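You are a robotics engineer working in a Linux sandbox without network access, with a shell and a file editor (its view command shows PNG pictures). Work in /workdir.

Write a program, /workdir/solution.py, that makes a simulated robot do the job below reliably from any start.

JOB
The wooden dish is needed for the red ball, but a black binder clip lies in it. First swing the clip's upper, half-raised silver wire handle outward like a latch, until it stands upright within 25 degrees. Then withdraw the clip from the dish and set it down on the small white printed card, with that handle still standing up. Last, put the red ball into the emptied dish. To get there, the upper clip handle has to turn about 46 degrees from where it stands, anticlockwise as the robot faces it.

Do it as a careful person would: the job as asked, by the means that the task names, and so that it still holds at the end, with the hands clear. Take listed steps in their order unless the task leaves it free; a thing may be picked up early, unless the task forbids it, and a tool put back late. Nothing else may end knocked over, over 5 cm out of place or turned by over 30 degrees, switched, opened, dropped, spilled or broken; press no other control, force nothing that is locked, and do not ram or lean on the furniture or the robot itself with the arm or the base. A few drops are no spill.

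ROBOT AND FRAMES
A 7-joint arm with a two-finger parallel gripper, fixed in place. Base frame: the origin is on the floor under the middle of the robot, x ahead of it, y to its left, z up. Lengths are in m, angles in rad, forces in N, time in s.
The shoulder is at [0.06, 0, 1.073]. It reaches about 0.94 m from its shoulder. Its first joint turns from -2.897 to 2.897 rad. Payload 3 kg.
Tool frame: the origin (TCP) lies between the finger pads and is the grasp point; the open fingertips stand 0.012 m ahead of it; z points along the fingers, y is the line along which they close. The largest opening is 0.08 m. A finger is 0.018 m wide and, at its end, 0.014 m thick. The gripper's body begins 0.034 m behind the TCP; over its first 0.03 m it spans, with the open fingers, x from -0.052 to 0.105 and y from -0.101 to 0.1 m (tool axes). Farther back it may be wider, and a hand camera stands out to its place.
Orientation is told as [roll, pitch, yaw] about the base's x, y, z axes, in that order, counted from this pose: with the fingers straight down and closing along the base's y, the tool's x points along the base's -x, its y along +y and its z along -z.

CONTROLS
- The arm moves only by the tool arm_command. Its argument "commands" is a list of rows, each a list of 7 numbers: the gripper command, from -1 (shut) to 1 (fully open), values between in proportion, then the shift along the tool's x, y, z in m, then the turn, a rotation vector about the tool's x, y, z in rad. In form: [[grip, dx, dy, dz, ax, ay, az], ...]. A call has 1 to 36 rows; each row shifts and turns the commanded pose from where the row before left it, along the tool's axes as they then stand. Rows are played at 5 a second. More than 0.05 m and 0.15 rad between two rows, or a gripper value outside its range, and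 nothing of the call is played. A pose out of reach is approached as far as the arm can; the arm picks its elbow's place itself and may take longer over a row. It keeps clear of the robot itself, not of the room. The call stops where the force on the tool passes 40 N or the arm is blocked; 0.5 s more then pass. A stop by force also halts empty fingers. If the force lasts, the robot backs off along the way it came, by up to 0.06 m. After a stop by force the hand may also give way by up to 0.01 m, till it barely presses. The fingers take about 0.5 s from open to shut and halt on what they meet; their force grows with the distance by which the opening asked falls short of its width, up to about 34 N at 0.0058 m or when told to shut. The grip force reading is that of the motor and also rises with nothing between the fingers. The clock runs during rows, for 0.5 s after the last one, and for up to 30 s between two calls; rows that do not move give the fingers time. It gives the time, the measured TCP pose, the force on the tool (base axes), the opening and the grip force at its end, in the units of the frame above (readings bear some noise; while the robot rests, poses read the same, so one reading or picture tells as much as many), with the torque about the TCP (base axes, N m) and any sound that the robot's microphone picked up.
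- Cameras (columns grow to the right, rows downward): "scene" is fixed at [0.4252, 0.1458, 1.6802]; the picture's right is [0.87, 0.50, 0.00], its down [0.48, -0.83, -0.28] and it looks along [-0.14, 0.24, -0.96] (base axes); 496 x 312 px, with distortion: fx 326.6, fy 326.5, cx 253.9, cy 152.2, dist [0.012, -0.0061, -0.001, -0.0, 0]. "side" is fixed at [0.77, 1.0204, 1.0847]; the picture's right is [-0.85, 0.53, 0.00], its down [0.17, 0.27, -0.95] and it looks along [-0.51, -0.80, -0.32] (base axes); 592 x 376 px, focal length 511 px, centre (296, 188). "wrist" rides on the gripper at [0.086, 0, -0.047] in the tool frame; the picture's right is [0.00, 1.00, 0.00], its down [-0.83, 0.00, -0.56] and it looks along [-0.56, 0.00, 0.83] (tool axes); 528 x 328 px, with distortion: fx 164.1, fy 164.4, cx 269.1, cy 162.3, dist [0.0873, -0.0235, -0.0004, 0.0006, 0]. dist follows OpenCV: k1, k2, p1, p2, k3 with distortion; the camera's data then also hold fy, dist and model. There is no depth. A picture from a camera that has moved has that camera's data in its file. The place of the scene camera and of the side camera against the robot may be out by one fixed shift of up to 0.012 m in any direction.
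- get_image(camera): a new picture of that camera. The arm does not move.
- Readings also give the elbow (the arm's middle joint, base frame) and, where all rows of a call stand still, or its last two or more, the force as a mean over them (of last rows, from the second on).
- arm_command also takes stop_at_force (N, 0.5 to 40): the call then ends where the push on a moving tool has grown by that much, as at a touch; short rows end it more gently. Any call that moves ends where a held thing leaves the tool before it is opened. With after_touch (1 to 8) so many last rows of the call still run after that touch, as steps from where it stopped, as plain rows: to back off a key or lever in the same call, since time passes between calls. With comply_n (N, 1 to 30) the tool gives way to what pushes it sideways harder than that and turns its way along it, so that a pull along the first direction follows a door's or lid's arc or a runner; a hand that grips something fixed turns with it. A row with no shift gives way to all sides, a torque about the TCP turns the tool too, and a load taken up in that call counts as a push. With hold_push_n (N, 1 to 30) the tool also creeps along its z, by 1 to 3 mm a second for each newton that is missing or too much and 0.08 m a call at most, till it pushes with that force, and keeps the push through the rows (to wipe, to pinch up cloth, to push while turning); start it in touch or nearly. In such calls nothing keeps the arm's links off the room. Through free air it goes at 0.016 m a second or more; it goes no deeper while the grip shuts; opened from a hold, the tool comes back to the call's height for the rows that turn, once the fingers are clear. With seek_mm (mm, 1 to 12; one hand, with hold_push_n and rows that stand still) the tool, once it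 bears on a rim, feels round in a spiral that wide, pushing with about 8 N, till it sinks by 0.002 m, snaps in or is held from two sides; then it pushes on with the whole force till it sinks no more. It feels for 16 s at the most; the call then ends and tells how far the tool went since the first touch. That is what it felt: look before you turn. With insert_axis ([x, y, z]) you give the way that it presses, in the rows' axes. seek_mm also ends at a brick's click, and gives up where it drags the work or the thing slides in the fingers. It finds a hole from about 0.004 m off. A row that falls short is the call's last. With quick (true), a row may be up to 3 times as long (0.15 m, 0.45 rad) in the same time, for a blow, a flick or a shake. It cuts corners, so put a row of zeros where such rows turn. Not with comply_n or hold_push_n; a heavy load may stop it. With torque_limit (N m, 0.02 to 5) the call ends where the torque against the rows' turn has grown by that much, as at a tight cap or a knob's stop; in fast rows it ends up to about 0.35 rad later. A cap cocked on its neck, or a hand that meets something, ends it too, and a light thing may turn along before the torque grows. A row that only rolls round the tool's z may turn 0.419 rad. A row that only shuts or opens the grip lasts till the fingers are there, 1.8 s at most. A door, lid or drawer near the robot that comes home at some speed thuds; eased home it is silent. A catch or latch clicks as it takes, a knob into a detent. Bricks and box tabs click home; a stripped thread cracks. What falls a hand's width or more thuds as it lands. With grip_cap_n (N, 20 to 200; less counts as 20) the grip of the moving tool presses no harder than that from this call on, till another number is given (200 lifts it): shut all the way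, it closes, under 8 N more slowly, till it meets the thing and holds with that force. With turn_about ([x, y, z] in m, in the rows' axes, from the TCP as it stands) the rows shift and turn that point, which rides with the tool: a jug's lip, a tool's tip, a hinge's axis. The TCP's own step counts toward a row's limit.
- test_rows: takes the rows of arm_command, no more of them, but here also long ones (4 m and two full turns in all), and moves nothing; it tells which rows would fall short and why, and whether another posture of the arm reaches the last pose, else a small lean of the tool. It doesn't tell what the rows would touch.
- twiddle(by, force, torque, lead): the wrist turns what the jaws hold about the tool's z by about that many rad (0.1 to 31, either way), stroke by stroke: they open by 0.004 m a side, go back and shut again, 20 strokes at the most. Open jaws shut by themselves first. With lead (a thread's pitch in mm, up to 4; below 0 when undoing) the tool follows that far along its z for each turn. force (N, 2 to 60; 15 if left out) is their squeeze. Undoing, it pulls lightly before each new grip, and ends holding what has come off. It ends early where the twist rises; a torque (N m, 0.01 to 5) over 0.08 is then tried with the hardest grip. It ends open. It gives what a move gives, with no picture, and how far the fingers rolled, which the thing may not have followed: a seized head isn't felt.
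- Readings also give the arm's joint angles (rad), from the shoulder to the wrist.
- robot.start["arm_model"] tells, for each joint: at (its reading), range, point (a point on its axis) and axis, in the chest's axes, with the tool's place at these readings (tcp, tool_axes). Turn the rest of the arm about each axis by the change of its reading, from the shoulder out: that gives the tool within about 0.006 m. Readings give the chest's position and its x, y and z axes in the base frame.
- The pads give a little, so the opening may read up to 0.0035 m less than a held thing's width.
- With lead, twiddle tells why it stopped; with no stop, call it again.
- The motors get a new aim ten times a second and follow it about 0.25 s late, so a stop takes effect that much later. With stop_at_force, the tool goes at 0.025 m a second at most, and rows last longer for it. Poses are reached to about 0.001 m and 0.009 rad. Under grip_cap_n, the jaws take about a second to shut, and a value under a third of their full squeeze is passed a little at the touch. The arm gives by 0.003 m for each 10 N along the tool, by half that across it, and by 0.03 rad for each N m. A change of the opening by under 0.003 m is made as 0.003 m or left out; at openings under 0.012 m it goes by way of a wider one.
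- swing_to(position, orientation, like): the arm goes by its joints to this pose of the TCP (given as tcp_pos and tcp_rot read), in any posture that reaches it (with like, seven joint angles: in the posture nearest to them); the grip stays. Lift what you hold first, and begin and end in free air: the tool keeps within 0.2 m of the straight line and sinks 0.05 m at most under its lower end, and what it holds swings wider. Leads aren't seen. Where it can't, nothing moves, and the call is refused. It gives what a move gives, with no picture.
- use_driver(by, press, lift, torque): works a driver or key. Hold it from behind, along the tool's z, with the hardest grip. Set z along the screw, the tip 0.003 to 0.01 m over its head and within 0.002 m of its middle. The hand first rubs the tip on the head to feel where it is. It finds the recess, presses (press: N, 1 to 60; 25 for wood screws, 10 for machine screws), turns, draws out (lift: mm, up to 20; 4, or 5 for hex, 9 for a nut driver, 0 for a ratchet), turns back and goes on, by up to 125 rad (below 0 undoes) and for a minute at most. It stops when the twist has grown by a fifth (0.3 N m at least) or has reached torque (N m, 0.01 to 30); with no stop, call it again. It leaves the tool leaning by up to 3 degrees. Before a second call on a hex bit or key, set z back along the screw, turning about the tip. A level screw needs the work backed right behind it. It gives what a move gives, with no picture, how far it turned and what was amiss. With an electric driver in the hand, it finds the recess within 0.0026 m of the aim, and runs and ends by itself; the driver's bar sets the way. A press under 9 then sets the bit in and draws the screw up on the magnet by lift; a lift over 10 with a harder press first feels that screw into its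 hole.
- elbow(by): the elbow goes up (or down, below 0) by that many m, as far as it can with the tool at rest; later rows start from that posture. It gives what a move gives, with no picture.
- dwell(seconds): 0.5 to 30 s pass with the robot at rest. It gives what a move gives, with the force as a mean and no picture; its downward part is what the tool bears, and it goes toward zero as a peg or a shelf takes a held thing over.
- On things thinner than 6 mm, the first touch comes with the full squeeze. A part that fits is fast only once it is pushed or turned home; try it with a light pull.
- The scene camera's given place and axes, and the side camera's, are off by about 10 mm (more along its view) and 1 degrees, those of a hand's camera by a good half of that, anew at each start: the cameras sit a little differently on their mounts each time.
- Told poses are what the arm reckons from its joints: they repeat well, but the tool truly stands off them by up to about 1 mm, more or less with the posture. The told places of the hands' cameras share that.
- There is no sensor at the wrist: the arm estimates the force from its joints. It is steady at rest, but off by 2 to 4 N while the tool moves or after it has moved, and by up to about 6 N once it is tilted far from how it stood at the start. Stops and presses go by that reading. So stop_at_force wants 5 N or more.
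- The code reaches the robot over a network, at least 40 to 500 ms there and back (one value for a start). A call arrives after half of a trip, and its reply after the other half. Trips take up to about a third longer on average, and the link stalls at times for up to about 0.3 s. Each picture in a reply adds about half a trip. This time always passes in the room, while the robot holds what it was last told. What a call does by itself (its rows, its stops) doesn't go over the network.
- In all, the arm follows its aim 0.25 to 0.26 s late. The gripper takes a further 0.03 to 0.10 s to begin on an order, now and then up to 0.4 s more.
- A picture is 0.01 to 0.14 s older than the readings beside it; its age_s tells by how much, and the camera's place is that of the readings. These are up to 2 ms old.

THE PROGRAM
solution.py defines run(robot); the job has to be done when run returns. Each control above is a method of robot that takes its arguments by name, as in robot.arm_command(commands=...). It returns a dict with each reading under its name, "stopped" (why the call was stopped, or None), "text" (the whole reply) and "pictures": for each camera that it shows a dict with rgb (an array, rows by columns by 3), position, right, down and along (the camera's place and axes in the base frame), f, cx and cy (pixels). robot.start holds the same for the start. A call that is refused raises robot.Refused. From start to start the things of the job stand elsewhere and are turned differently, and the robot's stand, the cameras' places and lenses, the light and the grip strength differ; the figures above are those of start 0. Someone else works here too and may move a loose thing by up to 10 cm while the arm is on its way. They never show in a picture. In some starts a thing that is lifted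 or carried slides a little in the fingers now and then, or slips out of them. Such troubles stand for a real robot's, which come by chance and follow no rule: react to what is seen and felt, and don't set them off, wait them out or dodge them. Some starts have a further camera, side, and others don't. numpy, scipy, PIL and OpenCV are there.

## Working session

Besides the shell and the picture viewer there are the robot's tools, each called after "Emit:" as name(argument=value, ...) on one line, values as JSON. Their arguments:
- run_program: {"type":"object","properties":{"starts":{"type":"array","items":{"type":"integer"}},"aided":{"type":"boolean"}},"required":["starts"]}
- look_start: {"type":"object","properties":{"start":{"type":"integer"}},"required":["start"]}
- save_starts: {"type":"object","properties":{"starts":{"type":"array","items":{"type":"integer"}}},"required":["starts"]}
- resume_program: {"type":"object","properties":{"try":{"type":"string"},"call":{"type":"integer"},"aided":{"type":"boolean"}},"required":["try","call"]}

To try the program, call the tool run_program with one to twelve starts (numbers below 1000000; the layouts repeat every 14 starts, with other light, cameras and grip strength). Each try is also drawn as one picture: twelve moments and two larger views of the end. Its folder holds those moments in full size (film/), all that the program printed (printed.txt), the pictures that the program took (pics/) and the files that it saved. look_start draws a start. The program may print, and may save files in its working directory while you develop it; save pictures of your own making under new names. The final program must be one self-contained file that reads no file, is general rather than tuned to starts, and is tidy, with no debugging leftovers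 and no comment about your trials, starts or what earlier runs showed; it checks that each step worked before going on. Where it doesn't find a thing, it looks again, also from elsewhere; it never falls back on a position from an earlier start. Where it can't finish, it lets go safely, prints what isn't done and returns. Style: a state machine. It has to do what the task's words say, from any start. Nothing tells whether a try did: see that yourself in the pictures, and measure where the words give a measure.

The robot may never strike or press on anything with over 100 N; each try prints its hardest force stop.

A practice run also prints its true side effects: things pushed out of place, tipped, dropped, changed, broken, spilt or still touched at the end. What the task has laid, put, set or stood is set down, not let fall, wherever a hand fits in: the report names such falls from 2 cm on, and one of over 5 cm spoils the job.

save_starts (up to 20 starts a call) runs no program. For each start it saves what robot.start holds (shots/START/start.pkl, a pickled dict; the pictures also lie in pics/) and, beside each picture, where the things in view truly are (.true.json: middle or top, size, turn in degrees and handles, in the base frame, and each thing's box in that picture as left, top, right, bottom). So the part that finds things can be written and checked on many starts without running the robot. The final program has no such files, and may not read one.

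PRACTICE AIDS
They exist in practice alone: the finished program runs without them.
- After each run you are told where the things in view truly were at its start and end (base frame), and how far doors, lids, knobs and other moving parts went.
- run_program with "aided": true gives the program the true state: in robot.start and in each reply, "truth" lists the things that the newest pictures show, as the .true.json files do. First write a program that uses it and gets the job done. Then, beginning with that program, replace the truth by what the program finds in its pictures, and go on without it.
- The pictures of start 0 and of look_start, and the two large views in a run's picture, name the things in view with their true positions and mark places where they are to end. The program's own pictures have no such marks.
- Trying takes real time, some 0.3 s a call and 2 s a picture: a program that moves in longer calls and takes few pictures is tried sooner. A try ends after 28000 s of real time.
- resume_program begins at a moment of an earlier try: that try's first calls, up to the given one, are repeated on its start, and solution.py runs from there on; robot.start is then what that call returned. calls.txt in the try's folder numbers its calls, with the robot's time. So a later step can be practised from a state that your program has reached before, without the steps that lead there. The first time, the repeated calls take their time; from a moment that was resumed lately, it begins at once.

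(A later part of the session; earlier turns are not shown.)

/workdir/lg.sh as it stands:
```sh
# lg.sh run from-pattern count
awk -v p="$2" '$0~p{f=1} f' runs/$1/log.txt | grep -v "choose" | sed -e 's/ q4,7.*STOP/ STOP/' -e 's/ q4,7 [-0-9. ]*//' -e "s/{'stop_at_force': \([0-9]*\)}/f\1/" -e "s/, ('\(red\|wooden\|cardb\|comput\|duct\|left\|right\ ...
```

Emit:
run_program(starts=[1,3,10,4,5,6], aided=true)

```text
start 1: the program ran to its end; ended at 276 s after 177 calls; force stops 0; side effects: none; picture: runs/015_start1/film.png
truly, at the start (base frame, m): upper clip handle middle [0.497, 0.662, 0.771], turned to 44.3 degrees (shut 0.0, open 145.0); binder clip middle [0.481, 0.679, 0.76], turned -135.0 degrees; white card middle [0.541, 0.555, 0.75], turned -52.0 degrees; red ball middle [0.687, 0.24, 0.773], turned -135.0 degrees; wooden dish top [0.495, 0.665, 0.754], turned -135.0 degrees; cardboard chute middle [0.459, 0.381, 0.792], turned -135.0 degrees; computer mouse middle [0.379, 0.223, 0.766], turned -143.0 degrees; left mouse button middle [0.404, 0.212, 0.774], slid to -0.0 (shut 0.0, open 0.001); right mouse button middle [0.383, 0.196, 0.774], slid to -0.0 (shut 0.0, open 0.001); binder clip jaw middle [0.481, 0.679, 0.761], turned to -0.0 degrees (shut 0.0, open 28.0); wooden dish middle [0.495, 0.665, 0.765], turned -135.0 degrees; lower clip handle middle [0.502, 0.657, 0.755], turned to 0.0 degrees (shut 0.0, open 176.0); duct tape roll middle [0.557, 0.3, 0.777], turned -135.0 degrees
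truly, at the end (base frame, m): upper clip handle middle [0.547, 0.561, 0.772], turned to 86.7 degrees (shut 0.0, open 145.0); binder clip middle [0.539, 0.554, 0.757], turned -50.0 degrees; white card middle [0.541, 0.555, 0.75], turned -52.0 degrees; red ball middle [0.494, 0.663, 0.77], turned -12.0 degrees; wooden dish top [0.495, 0.665, 0.754], turned -135.0 degrees; binder clip jaw middle [0.539, 0.554, 0.758], turned to -0.0 degrees (shut 0.0, open 28.0); lower clip handle middle [0.562, 0.573, 0.751], turned to 0.0 degrees (shut 0.0, open 176.0); cardboard chute middle [0.459, 0.381, 0.792], turned -135.0 degrees; wooden dish middle [0.495, 0.665, 0.765], turned -135.0 degrees; lamp shade middle [0.757, 0.721, 1.127], turned to -0.0 degrees (shut 0.0, open -35.0); duct tape roll middle [0.557, 0.3, 0.777], turned -135.0 degrees; cardboard sheet middle [0.605, 0.346, 0.751], turned -137.0 degrees; white power cable middle [0.77, 0.544, 0.753]; three-pin coupler middle [0.795, 0.422, 0.751], turned -95.0 degrees; three-pin plug middle [0.794, 0.41, 0.751], turned -5.0 degrees; white power plug middle [0.812, 0.41, 0.763], turned -170.0 degrees
truly, parts that move: upper clip handle turns from 0 (shut) to 145 (open) degrees: 44.3 at the start, 44.2 to 89.7 on the way, 86.7 at the end; left mouse button slides from 0 (shut) to 1 (open) mm: -0 at the start, -0 to -0 on the way, -0 at the end; right mouse button slides from 0 (shut) to 1 (open) mm: -0 at the start, -0 to -0 on the way, -0 at the end; binder clip jaw turns from 0 (shut) to 28 (open) degrees: -0 at the start, -0 to -0 on the way, -0 at the end; lower clip handle turns from 0 (shut) to 176 (open) degrees: 0 at the start, 0 to 0.4 on the way, 0 at the end; lamp shade turns from 0 (shut) to -35 (open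) degrees: -0 at the start, -0 to -0 on the way, -0 at the end; monitor screen turns from 0 (shut) to 16 (open) degrees: -0 at the start, -0 to -0 on the way, -0 at the end
MOVE dish+clip [-0.038  0.012  0.   ]
swing_handle: the clip is no longer where it was
inspect_clip: the clip does not lie flat where it should be
MOVE card [-0.031 -0.063  0.   ]
carry_clip: a move was stopped: stopped in row 16: the held thing left the tool; the commanded pose is now the measured one
MOVE ball [0.069 0.073 0.   ]
MOVE dish [ 0.06  -0.036  0.   ]
Done.

start 3: the program ran to its end; ended at 205 s after 161 calls; force stops 0; side effects: none; picture: runs/015_start3/film.png
truly, at the start (base frame, m): upper clip handle middle [0.497, 0.662, 0.771], turned to 44.3 degrees (shut 0.0, open 145.0); binder clip middle [0.481, 0.679, 0.76], turned -135.0 degrees; white card middle [0.342, 0.515, 0.75], turned 168.0 degrees; red ball middle [0.687, 0.24, 0.773], turned -135.0 degrees; wooden dish top [0.495, 0.665, 0.754], turned -135.0 degrees; monitor power button middle [0.64, 0.053, 0.834], slid to -0.0 (shut 0.0, open 0.002); left mouse button middle [0.404, 0.212, 0.774], slid to -0.0 (shut 0.0, open 0.001); mouse wheel middle [0.394, 0.202, 0.773], turned to 0.0 degrees (shut 0.0, open 360.0); right mouse button middle [0.383, 0.196, 0.774], slid to -0.0 (shut 0.0, open 0.001); mouse receiver plug middle [0.583, 0.089, 0.767], turned -67.0 degrees; beige computer lid middle [0.631, 0.098, 0.781], turned -157.0 degrees; monitor screen middle [0.766, 0.145, 0.95], turned to -0.0 degrees (shut 0.0, open 16.0); computer mouse middle [0.379, 0.223, 0.766], turned -143.0 degrees; green mini computer middle [0.631, 0.098, 0.763], turned -157.0 degrees; duct tape roll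 middle [0.557, 0.3, 0.777], turned -135.0 degrees; computer power plug middle [0.683, 0.107, 0.766], turned -67.0 degrees
truly, at the end (base frame, m): upper clip handle middle [0.341, 0.521, 0.772], turned to 88.8 degrees (shut 0.0, open 145.0); binder clip middle [0.339, 0.511, 0.757], turned -10.0 degrees; white card middle [0.342, 0.515, 0.75], turned 168.0 degrees; red ball middle [0.494, 0.664, 0.77], turned -13.0 degrees; wooden dish top [0.495, 0.665, 0.754], turned -135.0 degrees; binder clip jaw middle [0.339, 0.511, 0.758], turned to -0.0 degrees (shut 0.0, open 28.0); lower clip handle middle [0.345, 0.541, 0.751], turned to 0.0 degrees (shut 0.0, open 176.0); cardboard chute middle [0.459, 0.381, 0.792], turned -135.0 degrees; computer mouse middle [0.379, 0.223, 0.766], turned -143.0 degrees; wooden dish middle [0.495, 0.665, 0.765], turned -135.0 degrees; left mouse button middle [0.404, 0.212, 0.774], slid to -0.0 (shut 0.0, open 0.001); right mouse button middle [0.383, 0.196, 0.774], slid to -0.0 (shut 0.0, open 0.001); duct tape roll middle [0.557, 0.3, 0.777], turned -135.0 degrees; cardboard sheet middle [0.605, 0.346, 0.751], turned -137.0 degrees
truly, parts that move: upper clip handle turns from 0 (shut) to 145 (open) degrees: 44.3 at the start, 44.3 to 89 on the way, 88.8 at the end; monitor power button slides from 0 (shut) to 2 (open) mm: -0 at the start, -0 to -0 on the way, -0 at the end; left mouse button slides from 0 (shut) to 1 (open) mm: -0 at the start, -0 to -0 on the way, -0 at the end; mouse wheel turns from 0 (shut) to 360 (open) degrees: 0 at the start, 0 to 0 on the way, 0 at the end; right mouse button slides from 0 (shut) to 1 (open) mm: -0 at the start, -0 to -0 on the way, -0 at the end; monitor screen turns from 0 (shut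) to 16 (open) degrees: -0 at the start, -0 to -0 on the way, -0 at the end; lower clip handle turns from 0 (shut) to 176 (open) degrees: 0 at the start, 0 to 0.1 on the way, 0 at the end; binder clip jaw turns from 0 (shut) to 28 (open) degrees: -0 at the start, -0 to -0 on the way, -0 at the end
MOVE dish+clip [0.033 0.022 0.   ]
swing_handle: the clip is no longer where it was
inspect_clip: the clip does not lie flat where it should be
MOVE card [0.013 0.007 0.   ]
MOVE ball [0.007 0.07  0.   ]
MOVE dish [-0.006  0.014  0.   ]
Done.

start 10: the program ran to its end; ended at 311 s after 256 calls; force stops 0; side effects: none; picture: runs/015_start10/film.png
truly, at the start (base frame, m): upper clip handle middle [0.462, 0.698, 0.771], turned to 44.3 degrees (shut 0.0, open 145.0); white card middle [0.124, 0.472, 0.75], turned 49.0 degrees; red ball middle [0.652, 0.276, 0.773], turned -135.0 degrees; wooden dish top [0.459, 0.7, 0.754], turned -135.0 degrees; monitor power button middle [0.605, 0.088, 0.834], slid to -0.0 (shut 0.0, open 0.002); mouse receiver plug middle [0.548, 0.124, 0.767], turned -67.0 degrees; monitor screen middle [0.731, 0.18, 0.95], turned to -0.0 degrees (shut 0.0, open 16.0); beige computer lid middle [0.595, 0.134, 0.781], turned -157.0 degrees; left mouse button middle [0.368, 0.247, 0.774], slid to -0.0 (shut 0.0, open 0.001); mouse wheel middle [0.359, 0.238, 0.773], turned to 0.0 degrees (shut 0.0, open 360.0); right mouse button middle [0.348, 0.231, 0.774], slid to -0.0 (shut 0.0, open 0.001); green mini computer middle [0.595, 0.134, 0.763], turned -157.0 degrees; computer mouse middle [0.343, 0.259, 0.766], turned -143.0 degrees; duct tape roll middle [0.522, 0.335, 0.777], turned -135.0 degrees; video lead middle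 [0.676, 0.063, 0.772]; card reader lead middle [0.651, 0.028, 0.763]
truly, at the end (base frame, m): upper clip handle middle [0.128, 0.468, 0.771], turned to 96.2 degrees (shut 0.0, open 145.0); binder clip middle [0.122, 0.473, 0.757], turned -130.0 degrees; white card middle [0.124, 0.472, 0.75], turned 49.0 degrees; red ball middle [0.459, 0.7, 0.77], turned -9.0 degrees; wooden dish top [0.459, 0.7, 0.754], turned -135.0 degrees; binder clip jaw middle [0.122, 0.473, 0.758], turned to -0.0 degrees (shut 0.0, open 28.0); lower clip handle middle [0.146, 0.453, 0.751], turned to 0.0 degrees (shut 0.0, open 176.0); cardboard chute middle [0.422, 0.417, 0.792], turned -135.0 degrees; computer mouse middle [0.343, 0.259, 0.766], turned -143.0 degrees; right mouse button middle [0.348, 0.231, 0.774], slid to -0.0 (shut 0.0, open 0.001); left mouse button middle [0.368, 0.247, 0.774], slid to -0.0 (shut 0.0, open 0.001)
truly, parts that move: upper clip handle turns from 0 (shut) to 145 (open) degrees: 44.3 at the start, 44.3 to 96.5 on the way, 96.2 at the end; monitor power button slides from 0 (shut) to 2 (open) mm: -0 at the start, -0 to -0 on the way, -0 at the end; monitor screen turns from 0 (shut) to 16 (open) degrees: -0 at the start, -0.1 to -0 on the way, -0.1 at the end; left mouse button slides from 0 (shut) to 1 (open) mm: -0 at the start, -0 to -0 on the way, -0 at the end; mouse wheel turns from 0 (shut) to 360 (open) degrees: 0 at the start, 0 to 0 on the way, 0 at the end; right mouse button slides from 0 (shut) to 1 (open) mm: -0 at the start, -0 to -0 on the way, -0 at the end; binder clip jaw turns from 0 (shut) to 28 (open) degrees: -0 at the start, -0 to -0 on the way, -0 at the end; lower clip handle turns from 0 (shut) to 176 (open) degrees: 0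 at the start, 0 to 0.8 on the way, 0 at the end
MOVE dish+clip [0.038 0.012 0.   ]
swing_handle: the handle is out of reach
inspect_clip: the clip does not lie flat where it should be
MOVE card [ 0.003 -0.015  0.   ]
carry_clip: a move was stopped: stopped in row 27: the held thing left the tool; the commanded pose is now the measured one
MOVE ball [ 0.031 -0.095  0.   ]
pick_ball: a move was stopped: stopped in row 6: the force on the tool changed by as much as was asked; the commanded pose now lies on the row's line, as far along as the tool got
find_ball: a move fell short by 0.005 m
MOVE dish [-0.072 -0.069  0.   ]
Done.

start 4: the program ran to its end; ended at 219 s after 139 calls; force stops 0; side effects: none; picture: runs/015_start4/film.png
truly, at the start (base frame, m): upper clip handle middle [0.427, 0.591, 0.771], turned to 44.3 degrees (shut 0.0, open 145.0); binder clip middle [0.41, 0.608, 0.76], turned -135.0 degrees; white card middle [0.262, 0.519, 0.75], turned -28.0 degrees; red ball middle [0.616, 0.17, 0.773], turned -135.0 degrees; wooden dish top [0.424, 0.594, 0.754], turned -135.0 degrees; cardboard chute middle [0.388, 0.31, 0.792], turned -135.0 degrees
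truly, at the end (base frame, m): upper clip handle middle [0.265, 0.524, 0.772], turned to 86.5 degrees (shut 0.0, open 145.0); binder clip middle [0.26, 0.514, 0.757], turned -29.0 degrees; white card middle [0.262, 0.519, 0.75], turned -28.0 degrees; red ball middle [0.424, 0.593, 0.77], turned -10.0 degrees; wooden dish top [0.424, 0.594, 0.754], turned -135.0 degrees; binder clip jaw middle [0.26, 0.515, 0.758], turned to -0.0 degrees (shut 0.0, open 28.0); lower clip handle middle [0.275, 0.541, 0.751], turned to 0.0 degrees (shut 0.0, open 176.0); cardboard chute middle [0.388, 0.31, 0.792], turned -135.0 degrees; wooden dish middle [0.424, 0.594, 0.765], turned -135.0 degrees; computer mouse middle [0.308, 0.152, 0.766], turned -143.0 degrees; duct tape roll middle [0.487, 0.229, 0.777], turned -135.0 degrees; left mouse button middle [0.333, 0.141, 0.774], slid to -0.0 (shut 0.0, open 0.001); mouse wheel middle [0.324, 0.132, 0.773], turned to 0.0 degrees (shut 0.0, open 360.0); right mouse button middle [0.312, 0.125, 0.774], slid to -0.0 (shut 0.0, open 0.001); cardboard sheet middle [0.534, 0.276, 0.751], turned -137.0 degrees
truly, parts that move: upper clip handle turns from 0 (shut) to 145 (open) degrees: 44.3 at the start, 44.1 to 86.5 on the way, 86.5 at the end; binder clip jaw turns from 0 (shut) to 28 (open) degrees: -0 at the start, -0 to -0 on the way, -0 at the end; lower clip handle turns from 0 (shut) to 176 (open) degrees: 0 at the start, 0 to 0.2 on the way, 0 at the end; left mouse button slides from 0 (shut) to 1 (open) mm: -0 at the start, -0 to -0 on the way, -0 at the end; right mouse button slides from 0 (shut) to 1 (open) mm: -0 at the start, -0 to -0 on the way, -0 at the end; lamp shade turns from 0 (shut) to -35 (open) degrees: -0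 at the start, -0 to -0 on the way, -0 at the end; monitor screen turns from 0 (shut) to 16 (open) degrees: -0 at the start, -0 to -0 on the way, -0 at the end; mouse wheel turns from 0 (shut) to 360 (open) degrees: 0 at the start, 0 to 0 on the way, 0 at the end
MOVE dish+clip [-0.031 -0.025  0.   ]
swing_handle: the clip is no longer where it was
inspect_clip: the clip does not lie flat where it should be
MOVE card [0.02  0.067 0.   ]
MOVE ball [0.034 0.022 0.   ]
MOVE dish [-0.065  0.076  0.   ]
Done.

start 5: the program ran to its end; ended at 262 s after 156 calls; force stops 0; side effects: none; picture: runs/015_start5/film.png
truly, at the start (base frame, m): upper clip handle middle [0.391, 0.698, 0.771], turned to 44.3 degrees (shut 0.0, open 145.0); binder clip middle [0.374, 0.714, 0.76], turned -135.0 degrees; white card middle [0.211, 0.617, 0.75], turned -3.0 degrees; red ball middle [0.581, 0.276, 0.773], turned -135.0 degrees; wooden dish top [0.389, 0.7, 0.754], turned -135.0 degrees; cardboard chute middle [0.353, 0.416, 0.792], turned -135.0 degrees; computer mouse middle [0.272, 0.258, 0.766], turned -143.0 degrees; right mouse button middle [0.277, 0.231, 0.774], slid to -0.0 (shut 0.0, open 0.001); left mouse button middle [0.297, 0.247, 0.774], slid to -0.0 (shut 0.0, open 0.001); duct tape roll middle [0.451, 0.335, 0.777], turned -135.0 degrees; cardboard sheet middle [0.499, 0.382, 0.751], turned -137.0 degrees
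truly, at the end (base frame, m): upper clip handle middle [0.213, 0.624, 0.772], turned to 86.8 degrees (shut 0.0, open 145.0); binder clip middle [0.213, 0.613, 0.757], turned 0.0 degrees; white card middle [0.211, 0.617, 0.75], turned -3.0 degrees; red ball middle [0.388, 0.7, 0.77], turned -4.0 degrees; wooden dish top [0.388, 0.701, 0.754], turned -135.0 degrees; binder clip jaw middle [0.213, 0.613, 0.758], turned to -0.0 degrees (shut 0.0, open 28.0); lower clip handle middle [0.213, 0.644, 0.751], turned to 0.2 degrees (shut 0.0, open 176.0); cardboard chute middle [0.353, 0.416, 0.792], turned -135.0 degrees; wooden dish middle [0.388, 0.701, 0.765], turned -135.0 degrees; computer mouse middle [0.272, 0.258, 0.766], turned -143.0 degrees; left mouse button middle [0.297, 0.247, 0.774], slid to -0.0 (shut 0.0, open 0.001); duct tape roll middle [0.451, 0.335, 0.777], turned -135.0 degrees
truly, parts that move: upper clip handle turns from 0 (shut) to 145 (open) degrees: 44.3 at the start, 44.3 to 87.3 on the way, 86.8 at the end; right mouse button slides from 0 (shut) to 1 (open) mm: -0 at the start, -0 to -0 on the way, -0 at the end; left mouse button slides from 0 (shut) to 1 (open) mm: -0 at the start, -0 to -0 on the way, -0 at the end; lower clip handle turns from 0 (shut) to 176 (open) degrees: 0 at the start, 0 to 0.3 on the way, 0.2 at the end; binder clip jaw turns from 0 (shut) to 28 (open) degrees: -0 at the start, -0 to -0 on the way, -0 at the end; lamp shade turns from 0 (shut) to -35 (open) degrees: -0 at the start, -0 to -0 on the way, -0 at the end; mouse wheel turns from 0 (shut) to 360 (open) degrees: 0 at the start, 0 to 0 on the way, 0 at the end; monitor screen turns from 0 (shut) to 16 (open) degrees: -0 at the start, -0 to -0 on the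 way, -0 at the end
MOVE dish+clip [ 0.034 -0.061  0.   ]
swing_handle: the clip is no longer where it was
swing_handle: the handle is out of reach
inspect_clip: the clip does not lie flat where it should be
MOVE card [-0.002 -0.07   0.   ]
MOVE ball [-0.084  0.054  0.   ]
MOVE dish [0.037 0.016 0.   ]
Done.

start 6: the program ran to its end; ended at 251 s after 154 calls; force stops 0; side effects: none; picture: runs/015_start6/film.png
truly, at the start (base frame, m): upper clip handle middle [0.391, 0.698, 0.771], turned to 44.3 degrees (shut 0.0, open 145.0); white card middle [0.266, 0.664, 0.75], turned -81.0 degrees; red ball middle [0.581, 0.276, 0.773], turned -135.0 degrees; wooden dish top [0.389, 0.7, 0.754], turned -135.0 degrees; computer mouse middle [0.272, 0.258, 0.766], turned -143.0 degrees; right mouse button middle [0.277, 0.231, 0.774], slid to -0.0 (shut 0.0, open 0.001); left mouse button middle [0.297, 0.247, 0.774], slid to -0.0 (shut 0.0, open 0.001); cardboard chute middle [0.353, 0.416, 0.792], turned -135.0 degrees
truly, at the end (base frame, m): upper clip handle middle [0.272, 0.666, 0.772], turned to 88.1 degrees (shut 0.0, open 145.0); white card middle [0.266, 0.664, 0.75], turned -81.0 degrees; red ball middle [0.389, 0.698, 0.77], turned -4.0 degrees; wooden dish top [0.389, 0.7, 0.754], turned -135.0 degrees; binder clip jaw middle [0.262, 0.665, 0.758], turned to -0.0 degrees (shut 0.0, open 28.0); lower clip handle middle [0.292, 0.669, 0.751], turned to 0.0 degrees (shut 0.0, open 176.0); wooden dish middle [0.389, 0.7, 0.765], turned -135.0 degrees; cardboard chute middle [0.353, 0.416, 0.792], turned -135.0 degrees; lamp shade middle [0.651, 0.757, 1.127], turned to -0.0 degrees (shut 0.0, open -35.0); duct tape roll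 middle [0.451, 0.335, 0.777], turned -135.0 degrees; cardboard sheet middle [0.499, 0.382, 0.751], turned -137.0 degrees; computer mouse middle [0.272, 0.258, 0.766], turned -143.0 degrees
truly, parts that move: upper clip handle turns from 0 (shut) to 145 (open) degrees: 44.3 at the start, 44.1 to 88.2 on the way, 88.1 at the end; right mouse button slides from 0 (shut) to 1 (open) mm: -0 at the start, -0 to -0 on the way, -0 at the end; left mouse button slides from 0 (shut) to 1 (open) mm: -0 at the start, -0 to -0 on the way, -0 at the end; binder clip jaw turns from 0 (shut) to 28 (open) degrees: -0 at the start, -0 to -0 on the way, -0 at the end; lamp shade turns from 0 (shut) to -35 (open) degrees: -0 at the start, -0 to -0 on the way, -0 at the end; lower clip handle turns from 0 (shut) to 176 (open) degrees: 0 at the start, 0 to 0.2 on the way, 0 at the end; mouse wheel turns from 0 (shut) to 360 (open) degrees: 0 at the start, 0 to 0 on the way, 0 at the end; monitor screen turns from 0 (shut) to 16 (open) degrees: -0 at the start, -0 to -0 on the way, -0 at the end
MOVE dish+clip [0.036 0.017 0.   ]
swing_handle: the clip is no longer where it was
inspect_clip: the clip does not lie flat where it should be
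MOVE card [-0.069 -0.013  0.   ]
MOVE ball [-0.042 -0.056  0.   ]
MOVE dish [0.099 0.012 0.   ]
Done.
```

```bash
cd /workdir && sh lg.sh 015_start10 "STATE find_ball" 40 170 | grep -v "picture"; grep -n "STATE\|DROP" runs/015_start10/log.txt | awk '{printf "%s %s; ", $2,$4}'
```

```text
STATE find_ball t 231.7 table 0.7479
  move 1 {} Pose([0.1304 0.4645 0.8478] yaw 91 lean [-0.  0.]) gap 0.0797 F [-0.3, -0.1, 0.3]
     spot_balls [[0.9336, [0.6438 0.2888 0.7676]], [0.3387, [0.6434 0.2892 0.7676]]]
  move 24 {} Pose([0.5989 0.3887 0.8966] yaw -66 lean [0. 0.]) gap 0.0797 F [-1.0, -1.4, -0.4]
  move 3 f15 Pose([0.6234 0.3344 0.8981] yaw -66 lean [ 0. -0.]) gap 0.0797 F [-1.0, -0.4, -2.1]
     spot_balls [[1.0, [0.6529 0.2758 0.7676]], [0.838, [0.6527 0.2761 0.7676]]]
DROP MOVE ball [ 0.031 -0.095  0.   ]
STATE pick_ball t 243.0 table 0.7479
  move 1 {} Pose([0.6236 0.3342 0.8981] yaw -66 lean [ 0. -0.]) gap 0.058 F [-0.8, -0.1, -1.9]
  move 7 f15 Pose([0.6709 0.2153 0.8513] yaw -66 lean [-1. -1.]) gap 0.058 F [-3.6, 2.9, 2.5] STOP stopped in row 6: the force on the tool changed by as much as was asked
STATE find_ball t 251.6 table 0.7479
  move 1 {} Pose([0.67   0.2161 0.8513] yaw -66 lean [-1. -1.]) gap 0.0799 F [-0.7, 1.0, 0.0]
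  move 4 {} Pose([0.6435 0.2789 0.8996] yaw -67 lean [1. 1.]) gap 0.0799 F [-0.8, 0.7, 0.2]
STATE find_ball t 255.1 table 0.7479
  move 2 {} Pose([0.6405 0.2814 0.8979] yaw -67 lean [ 0. -0.]) gap 0.0799 F [0.8, 0.1, -1.3]
  move 3 f15 Pose([0.6641 0.2271 0.8976] yaw -67 lean [ 0. -0.]) gap 0.0799 F [-0.7, -0.3, -0.3]
     spot_balls [[1.0, [0.6514 0.2755 0.7676]], [0.9294, [0.6513 0.2761 0.7676]]]
STATE pick_ball t 259.3 table 0.7479
  move 1 {} Pose([0.6642 0.2269 0.8976] yaw -67 lean [-0.  0.]) gap 0.0578 F [-1.8, 0.5, 1.7]
  move 4 f15 Pose([0.6507 0.2762 0.8376] yaw -66 lean [ 0. -0.]) gap 0.0578 F [0.2, -0.4, 1.2]
     spot_balls [[1.0, [0.6521 0.2757 0.7676]], [0.7081, [0.6515 0.2766 0.7676]]]
  move 16 f12 Pose([0.6528 0.2753 0.7697] yaw -65 lean [-0.  0.]) gap 0.0578 F [0.4, -0.9, 0.1]
  move 1 {'grip_cap_n': 20} Pose([0.6528 0.2753 0.7697] yaw -65 lean [-0.  0.]) gap 0.0319 F [0.6, -0.9, 0.1]
  move 4 f15 Pose([0.6519 0.2759 0.8112] yaw -65 lean [-0.  0.]) gap 0.0319 F [-1.4, 0.7, -0.9]
DROP MOVE dish [-0.072 -0.069  0.   ]
STATE carry_ball t 273.3 table 0.7479
  move 36 {} Pose([0.3893 0.6324 0.8107] yaw 62 lean [ 0. -0.]) gap 0.0319 F [-0.7, -0.2, 0.7]
     fit_rim None
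  move 12 {} Pose([0.3896 0.6324 0.8109] yaw 132 lean [0. 0.]) gap 0.0319 F [0.0, -0.4, 0.3]
     fit_rim [0.4578 0.7026 0.7753]
STATE carry_ball t 284.7 table 0.7479
  move 15 {} Pose([0.4575 0.7026 0.8109] yaw 61 lean [ 7. -4.]) gap 0.0319 F [0.1, -0.6, -0.4]
     fit_rim [0.46   0.701  0.7753]
STATE set_ball_down t 288.9 table 0.7479
find_dish 0.0; study_dish 4.7; MOVE [0.038; swing_handle 20.4; inspect_clip 34.0; seek_clip 40.7; find_dish 58.1; study_dish 61.7; swing_handle 77.4; inspect_clip 95.0; find_card 101.9; pick_clip 113.5; MOVE [; carry_clip 128.2; seek_clip 139.9; pick_clip 154.7; carry_clip 181.6; carry_clip 183.8; set_clip_down 186.1; seek_clip 198.4; inspect_clip 213.5; find_ball 231.7; MOVE [; pick_ball 243.0; find_ball 251.6; find_ball 255.1; pick_ball 259.3; MOVE [-0.072; carry_ball 273.3; carry_ball 284.7; set_ball_down 288.9; check_ball 297.9; inspect_clip 299.9; 
```

View /workdir/runs/015_start10/film.png

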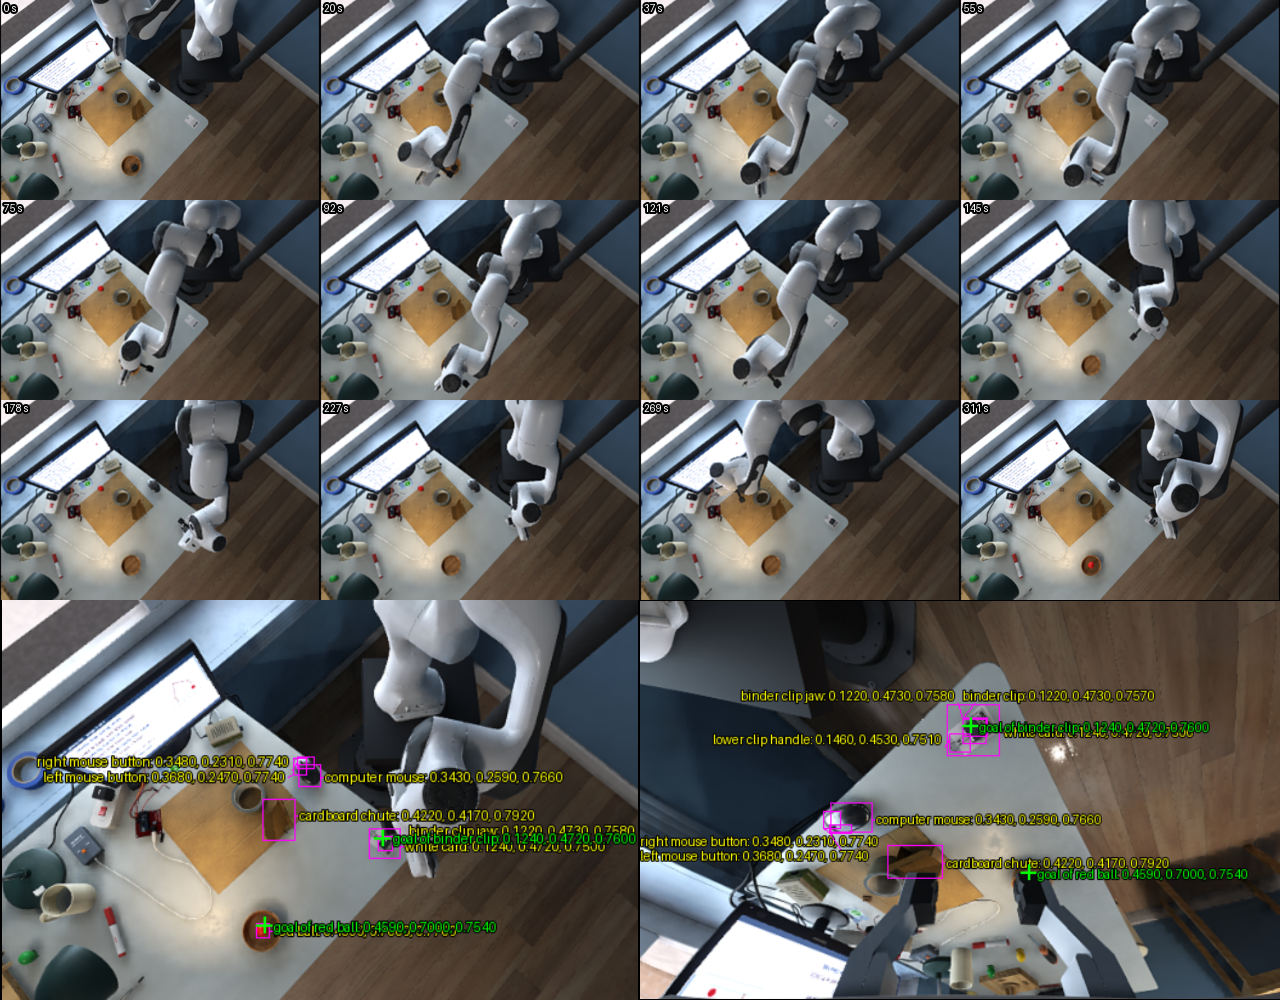

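```bash
cd /workdir && python3 - <<'E'
import glob,re,ast,numpy as np
n=0
for d in sorted(glob.glob('runs/0*')):
    try: L=open(d+'/log.txt').read().split('\n')
    except: continue
    n+=1
    first={}; st=None; rep=set()
    for l in L:
        if l.startswith('STATE'): st=l.split()[1]
        if l.startswith('  picture'):
            try: items=ast.literal_eval(l[l.index('['):])
            except Exception as e: continue
            cnt={}
            for it in items:
                nm,p=it[0],it[1]
                if p is None or 'clip' in nm or 'binder' in nm or 'upper' in nm: continue
                if nm=='red ball' and st in('carry_ball','set_ball_down','check_ball'): rep.add(nm)
                p=np.array(p[:2]); first.setdefault(nm,[])
                if nm in('red ball','white ca','wooden d','duct tap','computer'):
                    if not first[nm]: first[nm].append(p)
                    elif nm not in rep and np.linalg.norm(p-first[nm][0])>0.008 and nm!='computer':
                        rep.add(nm); print(d,st,nm,first[nm][0],p)
print(n)
E
(cat sol.py dev_tail.py move_tail.py; echo "_SEED=0; _WHICH={5}; _BALLS=3; Job.MOST_VISITS=20; Job.MOST_TROUBLES=7") > solution.py; python3 -c "import solution"
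```

```text
runs/014_start8 seek_clip white ca [0.168 0.501] [0.363 0.631]
runs/015_start10 carry_ball duct tap [0.522 0.335] [0.506 0.341]
64
```

Emit:
run_program(starts=[0,2,7,9], aided=true)

```text
start 0: the program ran to its end; ended at 397 s after 219 calls; force stops 0; side effects: none; picture: runs/016_start0/film.png
truly, at the start (base frame, m): upper clip handle middle [0.462, 0.627, 0.771], turned to 44.3 degrees (shut 0.0, open 145.0); binder clip middle [0.445, 0.644, 0.76], turned -135.0 degrees; white card middle [0.24, 0.412, 0.75], turned -149.0 degrees; red ball middle [0.652, 0.205, 0.773], turned -135.0 degrees; wooden dish top [0.46, 0.629, 0.754], turned -135.0 degrees
truly, at the end (base frame, m): upper clip handle middle [0.239, 0.417, 0.772], turned to 90.1 degrees (shut 0.0, open 145.0); binder clip middle [0.243, 0.409, 0.757], turned 29.0 degrees; white card middle [0.24, 0.412, 0.75], turned -149.0 degrees; red ball middle [0.461, 0.63, 0.77], turned -46.0 degrees; wooden dish top [0.46, 0.629, 0.754], turned -135.0 degrees; binder clip jaw middle [0.243, 0.409, 0.758], turned to -0.0 degrees (shut 0.0, open 28.0); lower clip handle middle [0.228, 0.435, 0.751], turned to 0.0 degrees (shut 0.0, open 176.0); cardboard chute middle [0.423, 0.346, 0.792], turned -135.0 degrees; computer mouse middle [0.343, 0.188, 0.766], turned -143.0 degrees; left mouse button middle [0.368, 0.176, 0.774], slid to -0.0 (shut 0.0, open 0.001); right mouse button middle [0.348, 0.161, 0.774], slid to -0.0 (shut 0.0, open 0.001); wooden dish middle [0.46, 0.629, 0.765], turned -135.0 degrees; duct tape roll middle [0.517, 0.263, 0.777], turned -135.0 degrees; cardboard sheet middle [0.57, 0.311, 0.751], turned -137.0 degrees
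truly, parts that move: upper clip handle turns from 0 (shut) to 145 (open) degrees: 44.3 at the start, 44.3 to 90.1 on the way, 90.1 at the end; binder clip jaw turns from 0 (shut) to 28 (open) degrees: -0 at the start, -0 to -0 on the way, -0 at the end; lower clip handle turns from 0 (shut) to 176 (open) degrees: 0 at the start, 0 to 0.1 on the way, 0 at the end; left mouse button slides from 0 (shut) to 1 (open) mm: -0 at the start, -0 to -0 on the way, -0 at the end; right mouse button slides from 0 (shut) to 1 (open) mm: -0 at the start, -0 to -0 on the way, -0 at the end; lamp shade turns from 0 (shut) to -35 (open) degrees: -0 at the start, -0 to -0 on the way, -0 at the end; mouse wheel turns from 0 (shut) to 360 (open) degrees: 0 at the start, 0 to 0 on the way, 0 at the end; monitor screen turns from 0 (shut) to 16 (open) degrees: -0 at the start, -0 to -0 on the way, -0 at the end
carry_clip: a move was stopped: stopped in row 19: the held thing left the tool; the commanded pose is now the measured one
LOSE BALL at row 5 of 36
carry_ball: the ball has slipped out of the fingers
LOSE BALL at row 1 of 32
carry_ball: the ball has slipped out of the fingers
pick_ball: a move was stopped: stopped in row 15: the force on the tool changed by as much as was asked; the commanded pose now lies on the row's line, as far along as the tool got
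pick_ball: a move was stopped: stopped in row 15: the force on the tool changed by as much as was asked; the commanded pose now lies on the row's line, as far along as the tool got
pick_ball: a move was stopped: stopped in row 16: the force on the tool changed by as much as was asked; the commanded pose now lies on the row's line, as far along as the tool got
LOSE BALL at row 15 of 31
carry_ball: the ball has slipped out of the fingers
Done.

start 2: the program ran to its end; ended at 257 s after 149 calls; force stops 0; side effects: none; picture: runs/016_start2/film.png
truly, at the start (base frame, m): upper clip handle middle [0.427, 0.591, 0.771], turned to 44.3 degrees (shut 0.0, open 145.0); binder clip middle [0.41, 0.608, 0.76], turned -135.0 degrees; white card middle [0.177, 0.29, 0.75], turned -100.0 degrees; red ball middle [0.616, 0.17, 0.773], turned -135.0 degrees; wooden dish top [0.424, 0.594, 0.754], turned -135.0 degrees
truly, at the end (base frame, m): upper clip handle middle [0.181, 0.287, 0.772], turned to 87.9 degrees (shut 0.0, open 145.0); binder clip middle [0.171, 0.289, 0.757], turned -100.0 degrees; white card middle [0.177, 0.29, 0.75], turned -100.0 degrees; red ball middle [0.425, 0.596, 0.77], turned 29.0 degrees; wooden dish top [0.424, 0.594, 0.754], turned -135.0 degrees; binder clip jaw middle [0.171, 0.289, 0.758], turned to -0.0 degrees (shut 0.0, open 28.0); lower clip handle middle [0.201, 0.283, 0.751], turned to 0.0 degrees (shut 0.0, open 176.0); computer mouse middle [0.308, 0.152, 0.766], turned -143.0 degrees; cardboard chute middle [0.388, 0.31, 0.792], turned -135.0 degrees; left mouse button middle [0.333, 0.141, 0.774], slid to -0.0 (shut 0.0, open 0.001); duct tape roll middle [0.487, 0.229, 0.777], turned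 -135.0 degrees; cardboard sheet middle [0.534, 0.276, 0.751], turned -137.0 degrees
truly, parts that move: upper clip handle turns from 0 (shut) to 145 (open) degrees: 44.3 at the start, 44.1 to 88 on the way, 87.9 at the end; binder clip jaw turns from 0 (shut) to 28 (open) degrees: -0 at the start, -0 to -0 on the way, -0 at the end; lower clip handle turns from 0 (shut) to 176 (open) degrees: 0 at the start, 0 to 0.1 on the way, 0 at the end; left mouse button slides from 0 (shut) to 1 (open) mm: -0 at the start, -0 to -0 on the way, -0 at the end; right mouse button slides from 0 (shut) to 1 (open) mm: -0 at the start, -0 to -0 on the way, -0 at the end; mouse wheel turns from 0 (shut) to 360 (open) degrees: 0 at the start, 0 to 0 on the way, 0 at the end; monitor screen turns from 0 (shut) to 16 (open) degrees: -0 at the start, -0 to -0 on the way, -0 at the end
LOSE BALL at row 4 of 36
carry_ball: the ball has slipped out of the fingers
LOSE BALL at row 10 of 33
carry_ball: the ball has slipped out of the fingers
LOSE BALL at row 12 of 23
carry_ball: the ball has slipped out of the fingers
Done.

start 7: the program ran to its end; ended at 330 s after 185 calls; force stops 0; side effects: none; picture: runs/016_start7/film.png
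truly, at the start (base frame, m): upper clip handle middle [0.462, 0.627, 0.771], turned to 44.3 degrees (shut 0.0, open 145.0); binder clip middle [0.445, 0.644, 0.76], turned -135.0 degrees; white card middle [0.159, 0.354, 0.75], turned 70.0 degrees; red ball middle [0.652, 0.205, 0.773], turned -135.0 degrees; wooden dish top [0.46, 0.629, 0.754], turned -135.0 degrees
truly, at the end (base frame, m): upper clip handle middle [0.166, 0.354, 0.772], turned to 88.8 degrees (shut 0.0, open 145.0); binder clip middle [0.156, 0.357, 0.757], turned -109.0 degrees; white card middle [0.159, 0.354, 0.75], turned 70.0 degrees; red ball middle [0.46, 0.632, 0.77], turned -48.0 degrees; wooden dish top [0.46, 0.63, 0.754], turned -135.0 degrees; binder clip jaw middle [0.156, 0.357, 0.758], turned to -0.0 degrees (shut 0.0, open 28.0); lower clip handle middle [0.185, 0.347, 0.751], turned to 0.2 degrees (shut 0.0, open 176.0); computer mouse middle [0.343, 0.188, 0.766], turned -143.0 degrees; cardboard chute middle [0.424, 0.345, 0.792], turned -135.0 degrees; right mouse button middle [0.348, 0.161, 0.774], slid to -0.0 (shut 0.0, open 0.001); left mouse button middle [0.368, 0.176, 0.774], slid to -0.0 (shut 0.0, open 0.001); duct tape roll middle [0.522, 0.264, 0.777], turned -135.0 degrees
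truly, parts that move: upper clip handle turns from 0 (shut) to 145 (open) degrees: 44.3 at the start, 44.3 to 89.3 on the way, 88.8 at the end; binder clip jaw turns from 0 (shut) to 28 (open) degrees: -0 at the start, -0 to -0 on the way, -0 at the end; lower clip handle turns from 0 (shut) to 176 (open) degrees: 0 at the start, 0 to 0.2 on the way, 0.2 at the end; left mouse button slides from 0 (shut) to 1 (open) mm: -0 at the start, -0 to -0 on the way, -0 at the end; lamp shade turns from 0 (shut) to -35 (open) degrees: -0 at the start, -0 to -0 on the way, -0 at the end; right mouse button slides from 0 (shut) to 1 (open) mm: -0 at the start, -0 to -0 on the way, -0 at the end; mouse wheel turns from 0 (shut) to 360 (open) degrees: 0 at the start, 0 to 0 on the way, 0 at the end; monitor screen turns from 0 (shut) to 16 (open) degrees: -0 at the start, -0 to -0 on the way, -0 at the end
carry_clip: a move was stopped: stopped in row 22: the held thing left the tool; the commanded pose is now the measured one
LOSE BALL at row 13 of 36
carry_ball: the ball has slipped out of the fingers
LOSE BALL at row 3 of 25
carry_ball: the ball has slipped out of the fingers
LOSE BALL at row 8 of 23
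carry_ball: the ball has slipped out of the fingers
Done.

start 9: the program ran to its end; ended at 197 s after 111 calls; force stops 0; side effects: red ball was let fall 4 cm into its place; picture: runs/016_start9/film.png
truly, at the start (base frame, m): upper clip handle middle [0.391, 0.698, 0.771], turned to 44.3 degrees (shut 0.0, open 145.0); white card middle [0.217, 0.695, 0.75], turned 174.0 degrees; red ball middle [0.581, 0.276, 0.773], turned -135.0 degrees; wooden dish top [0.389, 0.7, 0.754], turned -135.0 degrees; monitor power button middle [0.534, 0.088, 0.834], slid to -0.0 (shut 0.0, open 0.002); monitor screen middle [0.66, 0.18, 0.95], turned to -0.0 degrees (shut 0.0, open 16.0); left mouse button middle [0.297, 0.247, 0.774], slid to -0.0 (shut 0.0, open 0.001); duct tape roll middle [0.451, 0.335, 0.777], turned -135.0 degrees; mouse receiver plug middle [0.477, 0.124, 0.767], turned -67.0 degrees; beige computer lid middle [0.525, 0.134, 0.781], turned -157.0 degrees; mouse wheel middle [0.288, 0.238, 0.773], turned to 0.0 degrees (shut 0.0, open 360.0); right mouse button middle [0.277, 0.231, 0.774], slid to -0.0 (shut 0.0, open 0.001); green mini computer middle [0.525, 0.134, 0.763], turned -157.0 degrees; computer mouse middle [0.272, 0.258, 0.766], turned -143.0 degrees; cardboard chute middle [0.353, 0.416, 0.792], turned -135.0 degrees; computer power plug middle [0.577, 0.143, 0.766], turned -67.0 degrees
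truly, at the end (base frame, m): upper clip handle middle [0.215, 0.7, 0.772], turned to 88.0 degrees (shut 0.0, open 145.0); binder clip middle [0.215, 0.69, 0.757], turned -2.0 degrees; white card middle [0.217, 0.695, 0.75], turned 174.0 degrees; red ball middle [0.396, 0.687, 0.77], turned 24.0 degrees; wooden dish top [0.389, 0.7, 0.754], turned -135.0 degrees; binder clip jaw middle [0.215, 0.69, 0.758], turned to -0.0 degrees (shut 0.0, open 28.0); lower clip handle middle [0.216, 0.721, 0.751], turned to 0.2 degrees (shut 0.0, open 176.0); wooden dish middle [0.389, 0.7, 0.765], turned -135.0 degrees; cardboard chute middle [0.353, 0.416, 0.792], turned -135.0 degrees
truly, parts that move: upper clip handle turns from 0 (shut) to 145 (open) degrees: 44.3 at the start, 44.2 to 88 on the way, 88 at the end; monitor power button slides from 0 (shut) to 2 (open) mm: -0 at the start, -0 to -0 on the way, -0 at the end; monitor screen turns from 0 (shut) to 16 (open) degrees: -0 at the start, -0 to -0 on the way, -0 at the end; left mouse button slides from 0 (shut) to 1 (open) mm: -0 at the start, -0 to -0 on the way, -0 at the end; mouse wheel turns from 0 (shut) to 360 (open) degrees: 0 at the start, 0 to 0 on the way, 0 at the end; right mouse button slides from 0 (shut) to 1 (open) mm: -0 at the start, -0 to -0 on the way, -0 at the end; binder clip jaw turns from 0 (shut) to 28 (open) degrees: -0 at the start, -0 to -0 on the way, -0 at the end; lower clip handle turns from 0 (shut) to 176 (open) degrees: 0 at the start, 0 to 0.2 on the way, 0.2 at the end
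LOSE BALL at row 7 of 36
carry_ball: the ball has slipped out of the fingers
LOSE BALL at row 26 of 31
carry_ball: the ball has slipped out of the fingers
Done.
```

```bash
cd /workdir && for r in 016_start0 016_start2 016_start7 016_start9; do echo == $r; python3 - $r <<'E'
import sys,re,ast
on=False; last=None
for l in open(f'runs/{sys.argv[1]}/log.txt'):
    l=l.rstrip()
    if l.startswith('STATE find_ball'): on=True
    if not on: continue
    if l.startswith('DROP'): print(l); show=1
    elif l.startswith('  picture'):
        items=ast.literal_eval(l[l.index('['):])
        p=[(i[0],i[1]) for i in items if i[0] in('red ball','duct tap')]
        if p!=last: print('  pic',l.split()[1],p)
        last=p
    elif 'STOP' in l: print(re.sub(r' q4,7.*STOP',' STOP',l)[:150])
E
done
```

```text
== 016_start0
  pic 30 [('red ball', [0.652, 0.205, 0.773]), ('duct tap', [0.522, 0.264, 0.777])]
DROP BALL at row 5 of 36
  pic 32 [('red ball', [0.625, 0.269, 0.769]), ('duct tap', [0.522, 0.264, 0.777])]
DROP BALL at row 1 of 32
  pic 35 [('red ball', [0.618, 0.289, 0.769]), ('duct tap', [0.522, 0.264, 0.777])]
  move 16 {'stop_at_force': 12} Pose([0.6189 0.2903 0.7834] yaw -65 lean [-0. -0.]) gap 0.0576 F [1.3, 1.4, 1.3] STOP stopped in row 15: the force on 
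  pic 38 [('red ball', [0.618, 0.289, 0.769]), ('duct tap', [0.521, 0.264, 0.777])]
  move 16 {'stop_at_force': 12} Pose([0.6177 0.2903 0.7833] yaw -65 lean [0. 0.]) gap 0.0576 F [1.7, 0.9, 3.5] STOP stopped in row 15: the force on th
  move 16 {'stop_at_force': 12} Pose([0.6177 0.2905 0.7828] yaw -65 lean [-0.  0.]) gap 0.0576 F [0.3, 0.7, 1.0] STOP stopped in row 16: the force on 
  pic 42 [('red ball', [0.618, 0.289, 0.769]), ('duct tap', [0.52, 0.264, 0.777])]
DROP BALL at row 15 of 31
  pic 44 [('red ball', [0.536, 0.467, 0.769]), ('duct tap', [0.517, 0.263, 0.777])]
  pic 46 [('red ball', [0.46, 0.63, 0.813]), ('duct tap', [0.517, 0.263, 0.777])]
  pic 47 [('red ball', [0.461, 0.63, 0.77]), ('duct tap', [0.517, 0.263, 0.777])]
== 016_start2
  pic 18 [('red ball', [0.616, 0.17, 0.773]), ('duct tap', [0.487, 0.229, 0.777])]
DROP BALL at row 4 of 36
  pic 20 [('red ball', [0.591, 0.225, 0.769]), ('duct tap', [0.487, 0.229, 0.777])]
DROP BALL at row 10 of 33
  pic 23 [('red ball', [0.534, 0.347, 0.769]), ('duct tap', [0.487, 0.229, 0.777])]
DROP BALL at row 12 of 23
  pic 28 [('red ball', [0.469, 0.494, 0.766]), ('duct tap', [0.487, 0.229, 0.777])]
  pic 30 [('red ball', [0.424, 0.596, 0.807]), ('duct tap', [0.487, 0.229, 0.777])]
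  move 12 {'stop_at_force': 6} Pose([0.4241 0.5949 0.7745] yaw 58 lean [ 0. -0.]) gap 0.0318 F [-0.2, 0.3, 2.1] STOP stopped in row 12: the force on t
  pic 31 [('red ball', [0.425, 0.596, 0.77]), ('duct tap', [0.487, 0.229, 0.777])]
== 016_start7
  pic 30 [('red ball', [0.652, 0.205, 0.773]), ('duct tap', [0.522, 0.264, 0.777])]
DROP BALL at row 13 of 36
  pic 32 [('red ball', [0.581, 0.36, 0.769]), ('duct tap', [0.522, 0.264, 0.777])]
DROP BALL at row 3 of 25
  pic 35 [('red ball', [0.562, 0.401, 0.769]), ('duct tap', [0.522, 0.264, 0.777])]
DROP BALL at row 8 of 23
  pic 37 [('red ball', [0.392, 0.532, 0.766]), ('duct tap', [0.522, 0.264, 0.777])]
  pic 39 [('red ball', [0.461, 0.632, 0.808]), ('duct tap', [0.522, 0.264, 0.777])]
  move 11 {'stop_at_force': 6} Pose([0.4585 0.6303 0.7753] yaw 58 lean [ 0. -0.]) gap 0.0316 F [-0.4, -1.3, -0.1] STOP stopped in row 10: the force on
  pic 40 [('red ball', [0.46, 0.632, 0.77]), ('duct tap', [0.522, 0.264, 0.777])]
== 016_start9
  pic 18 [('red ball', [0.581, 0.276, 0.773]), ('duct tap', [0.451, 0.335, 0.777])]
DROP BALL at row 7 of 36
  pic 20 [('red ball', [0.542, 0.359, 0.769]), ('duct tap', [0.451, 0.335, 0.777])]
DROP BALL at row 26 of 31
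  pic 23 [('red ball', [0.396, 0.687, 0.77]), ('duct tap', [0.444, 0.332, 0.777])]
```

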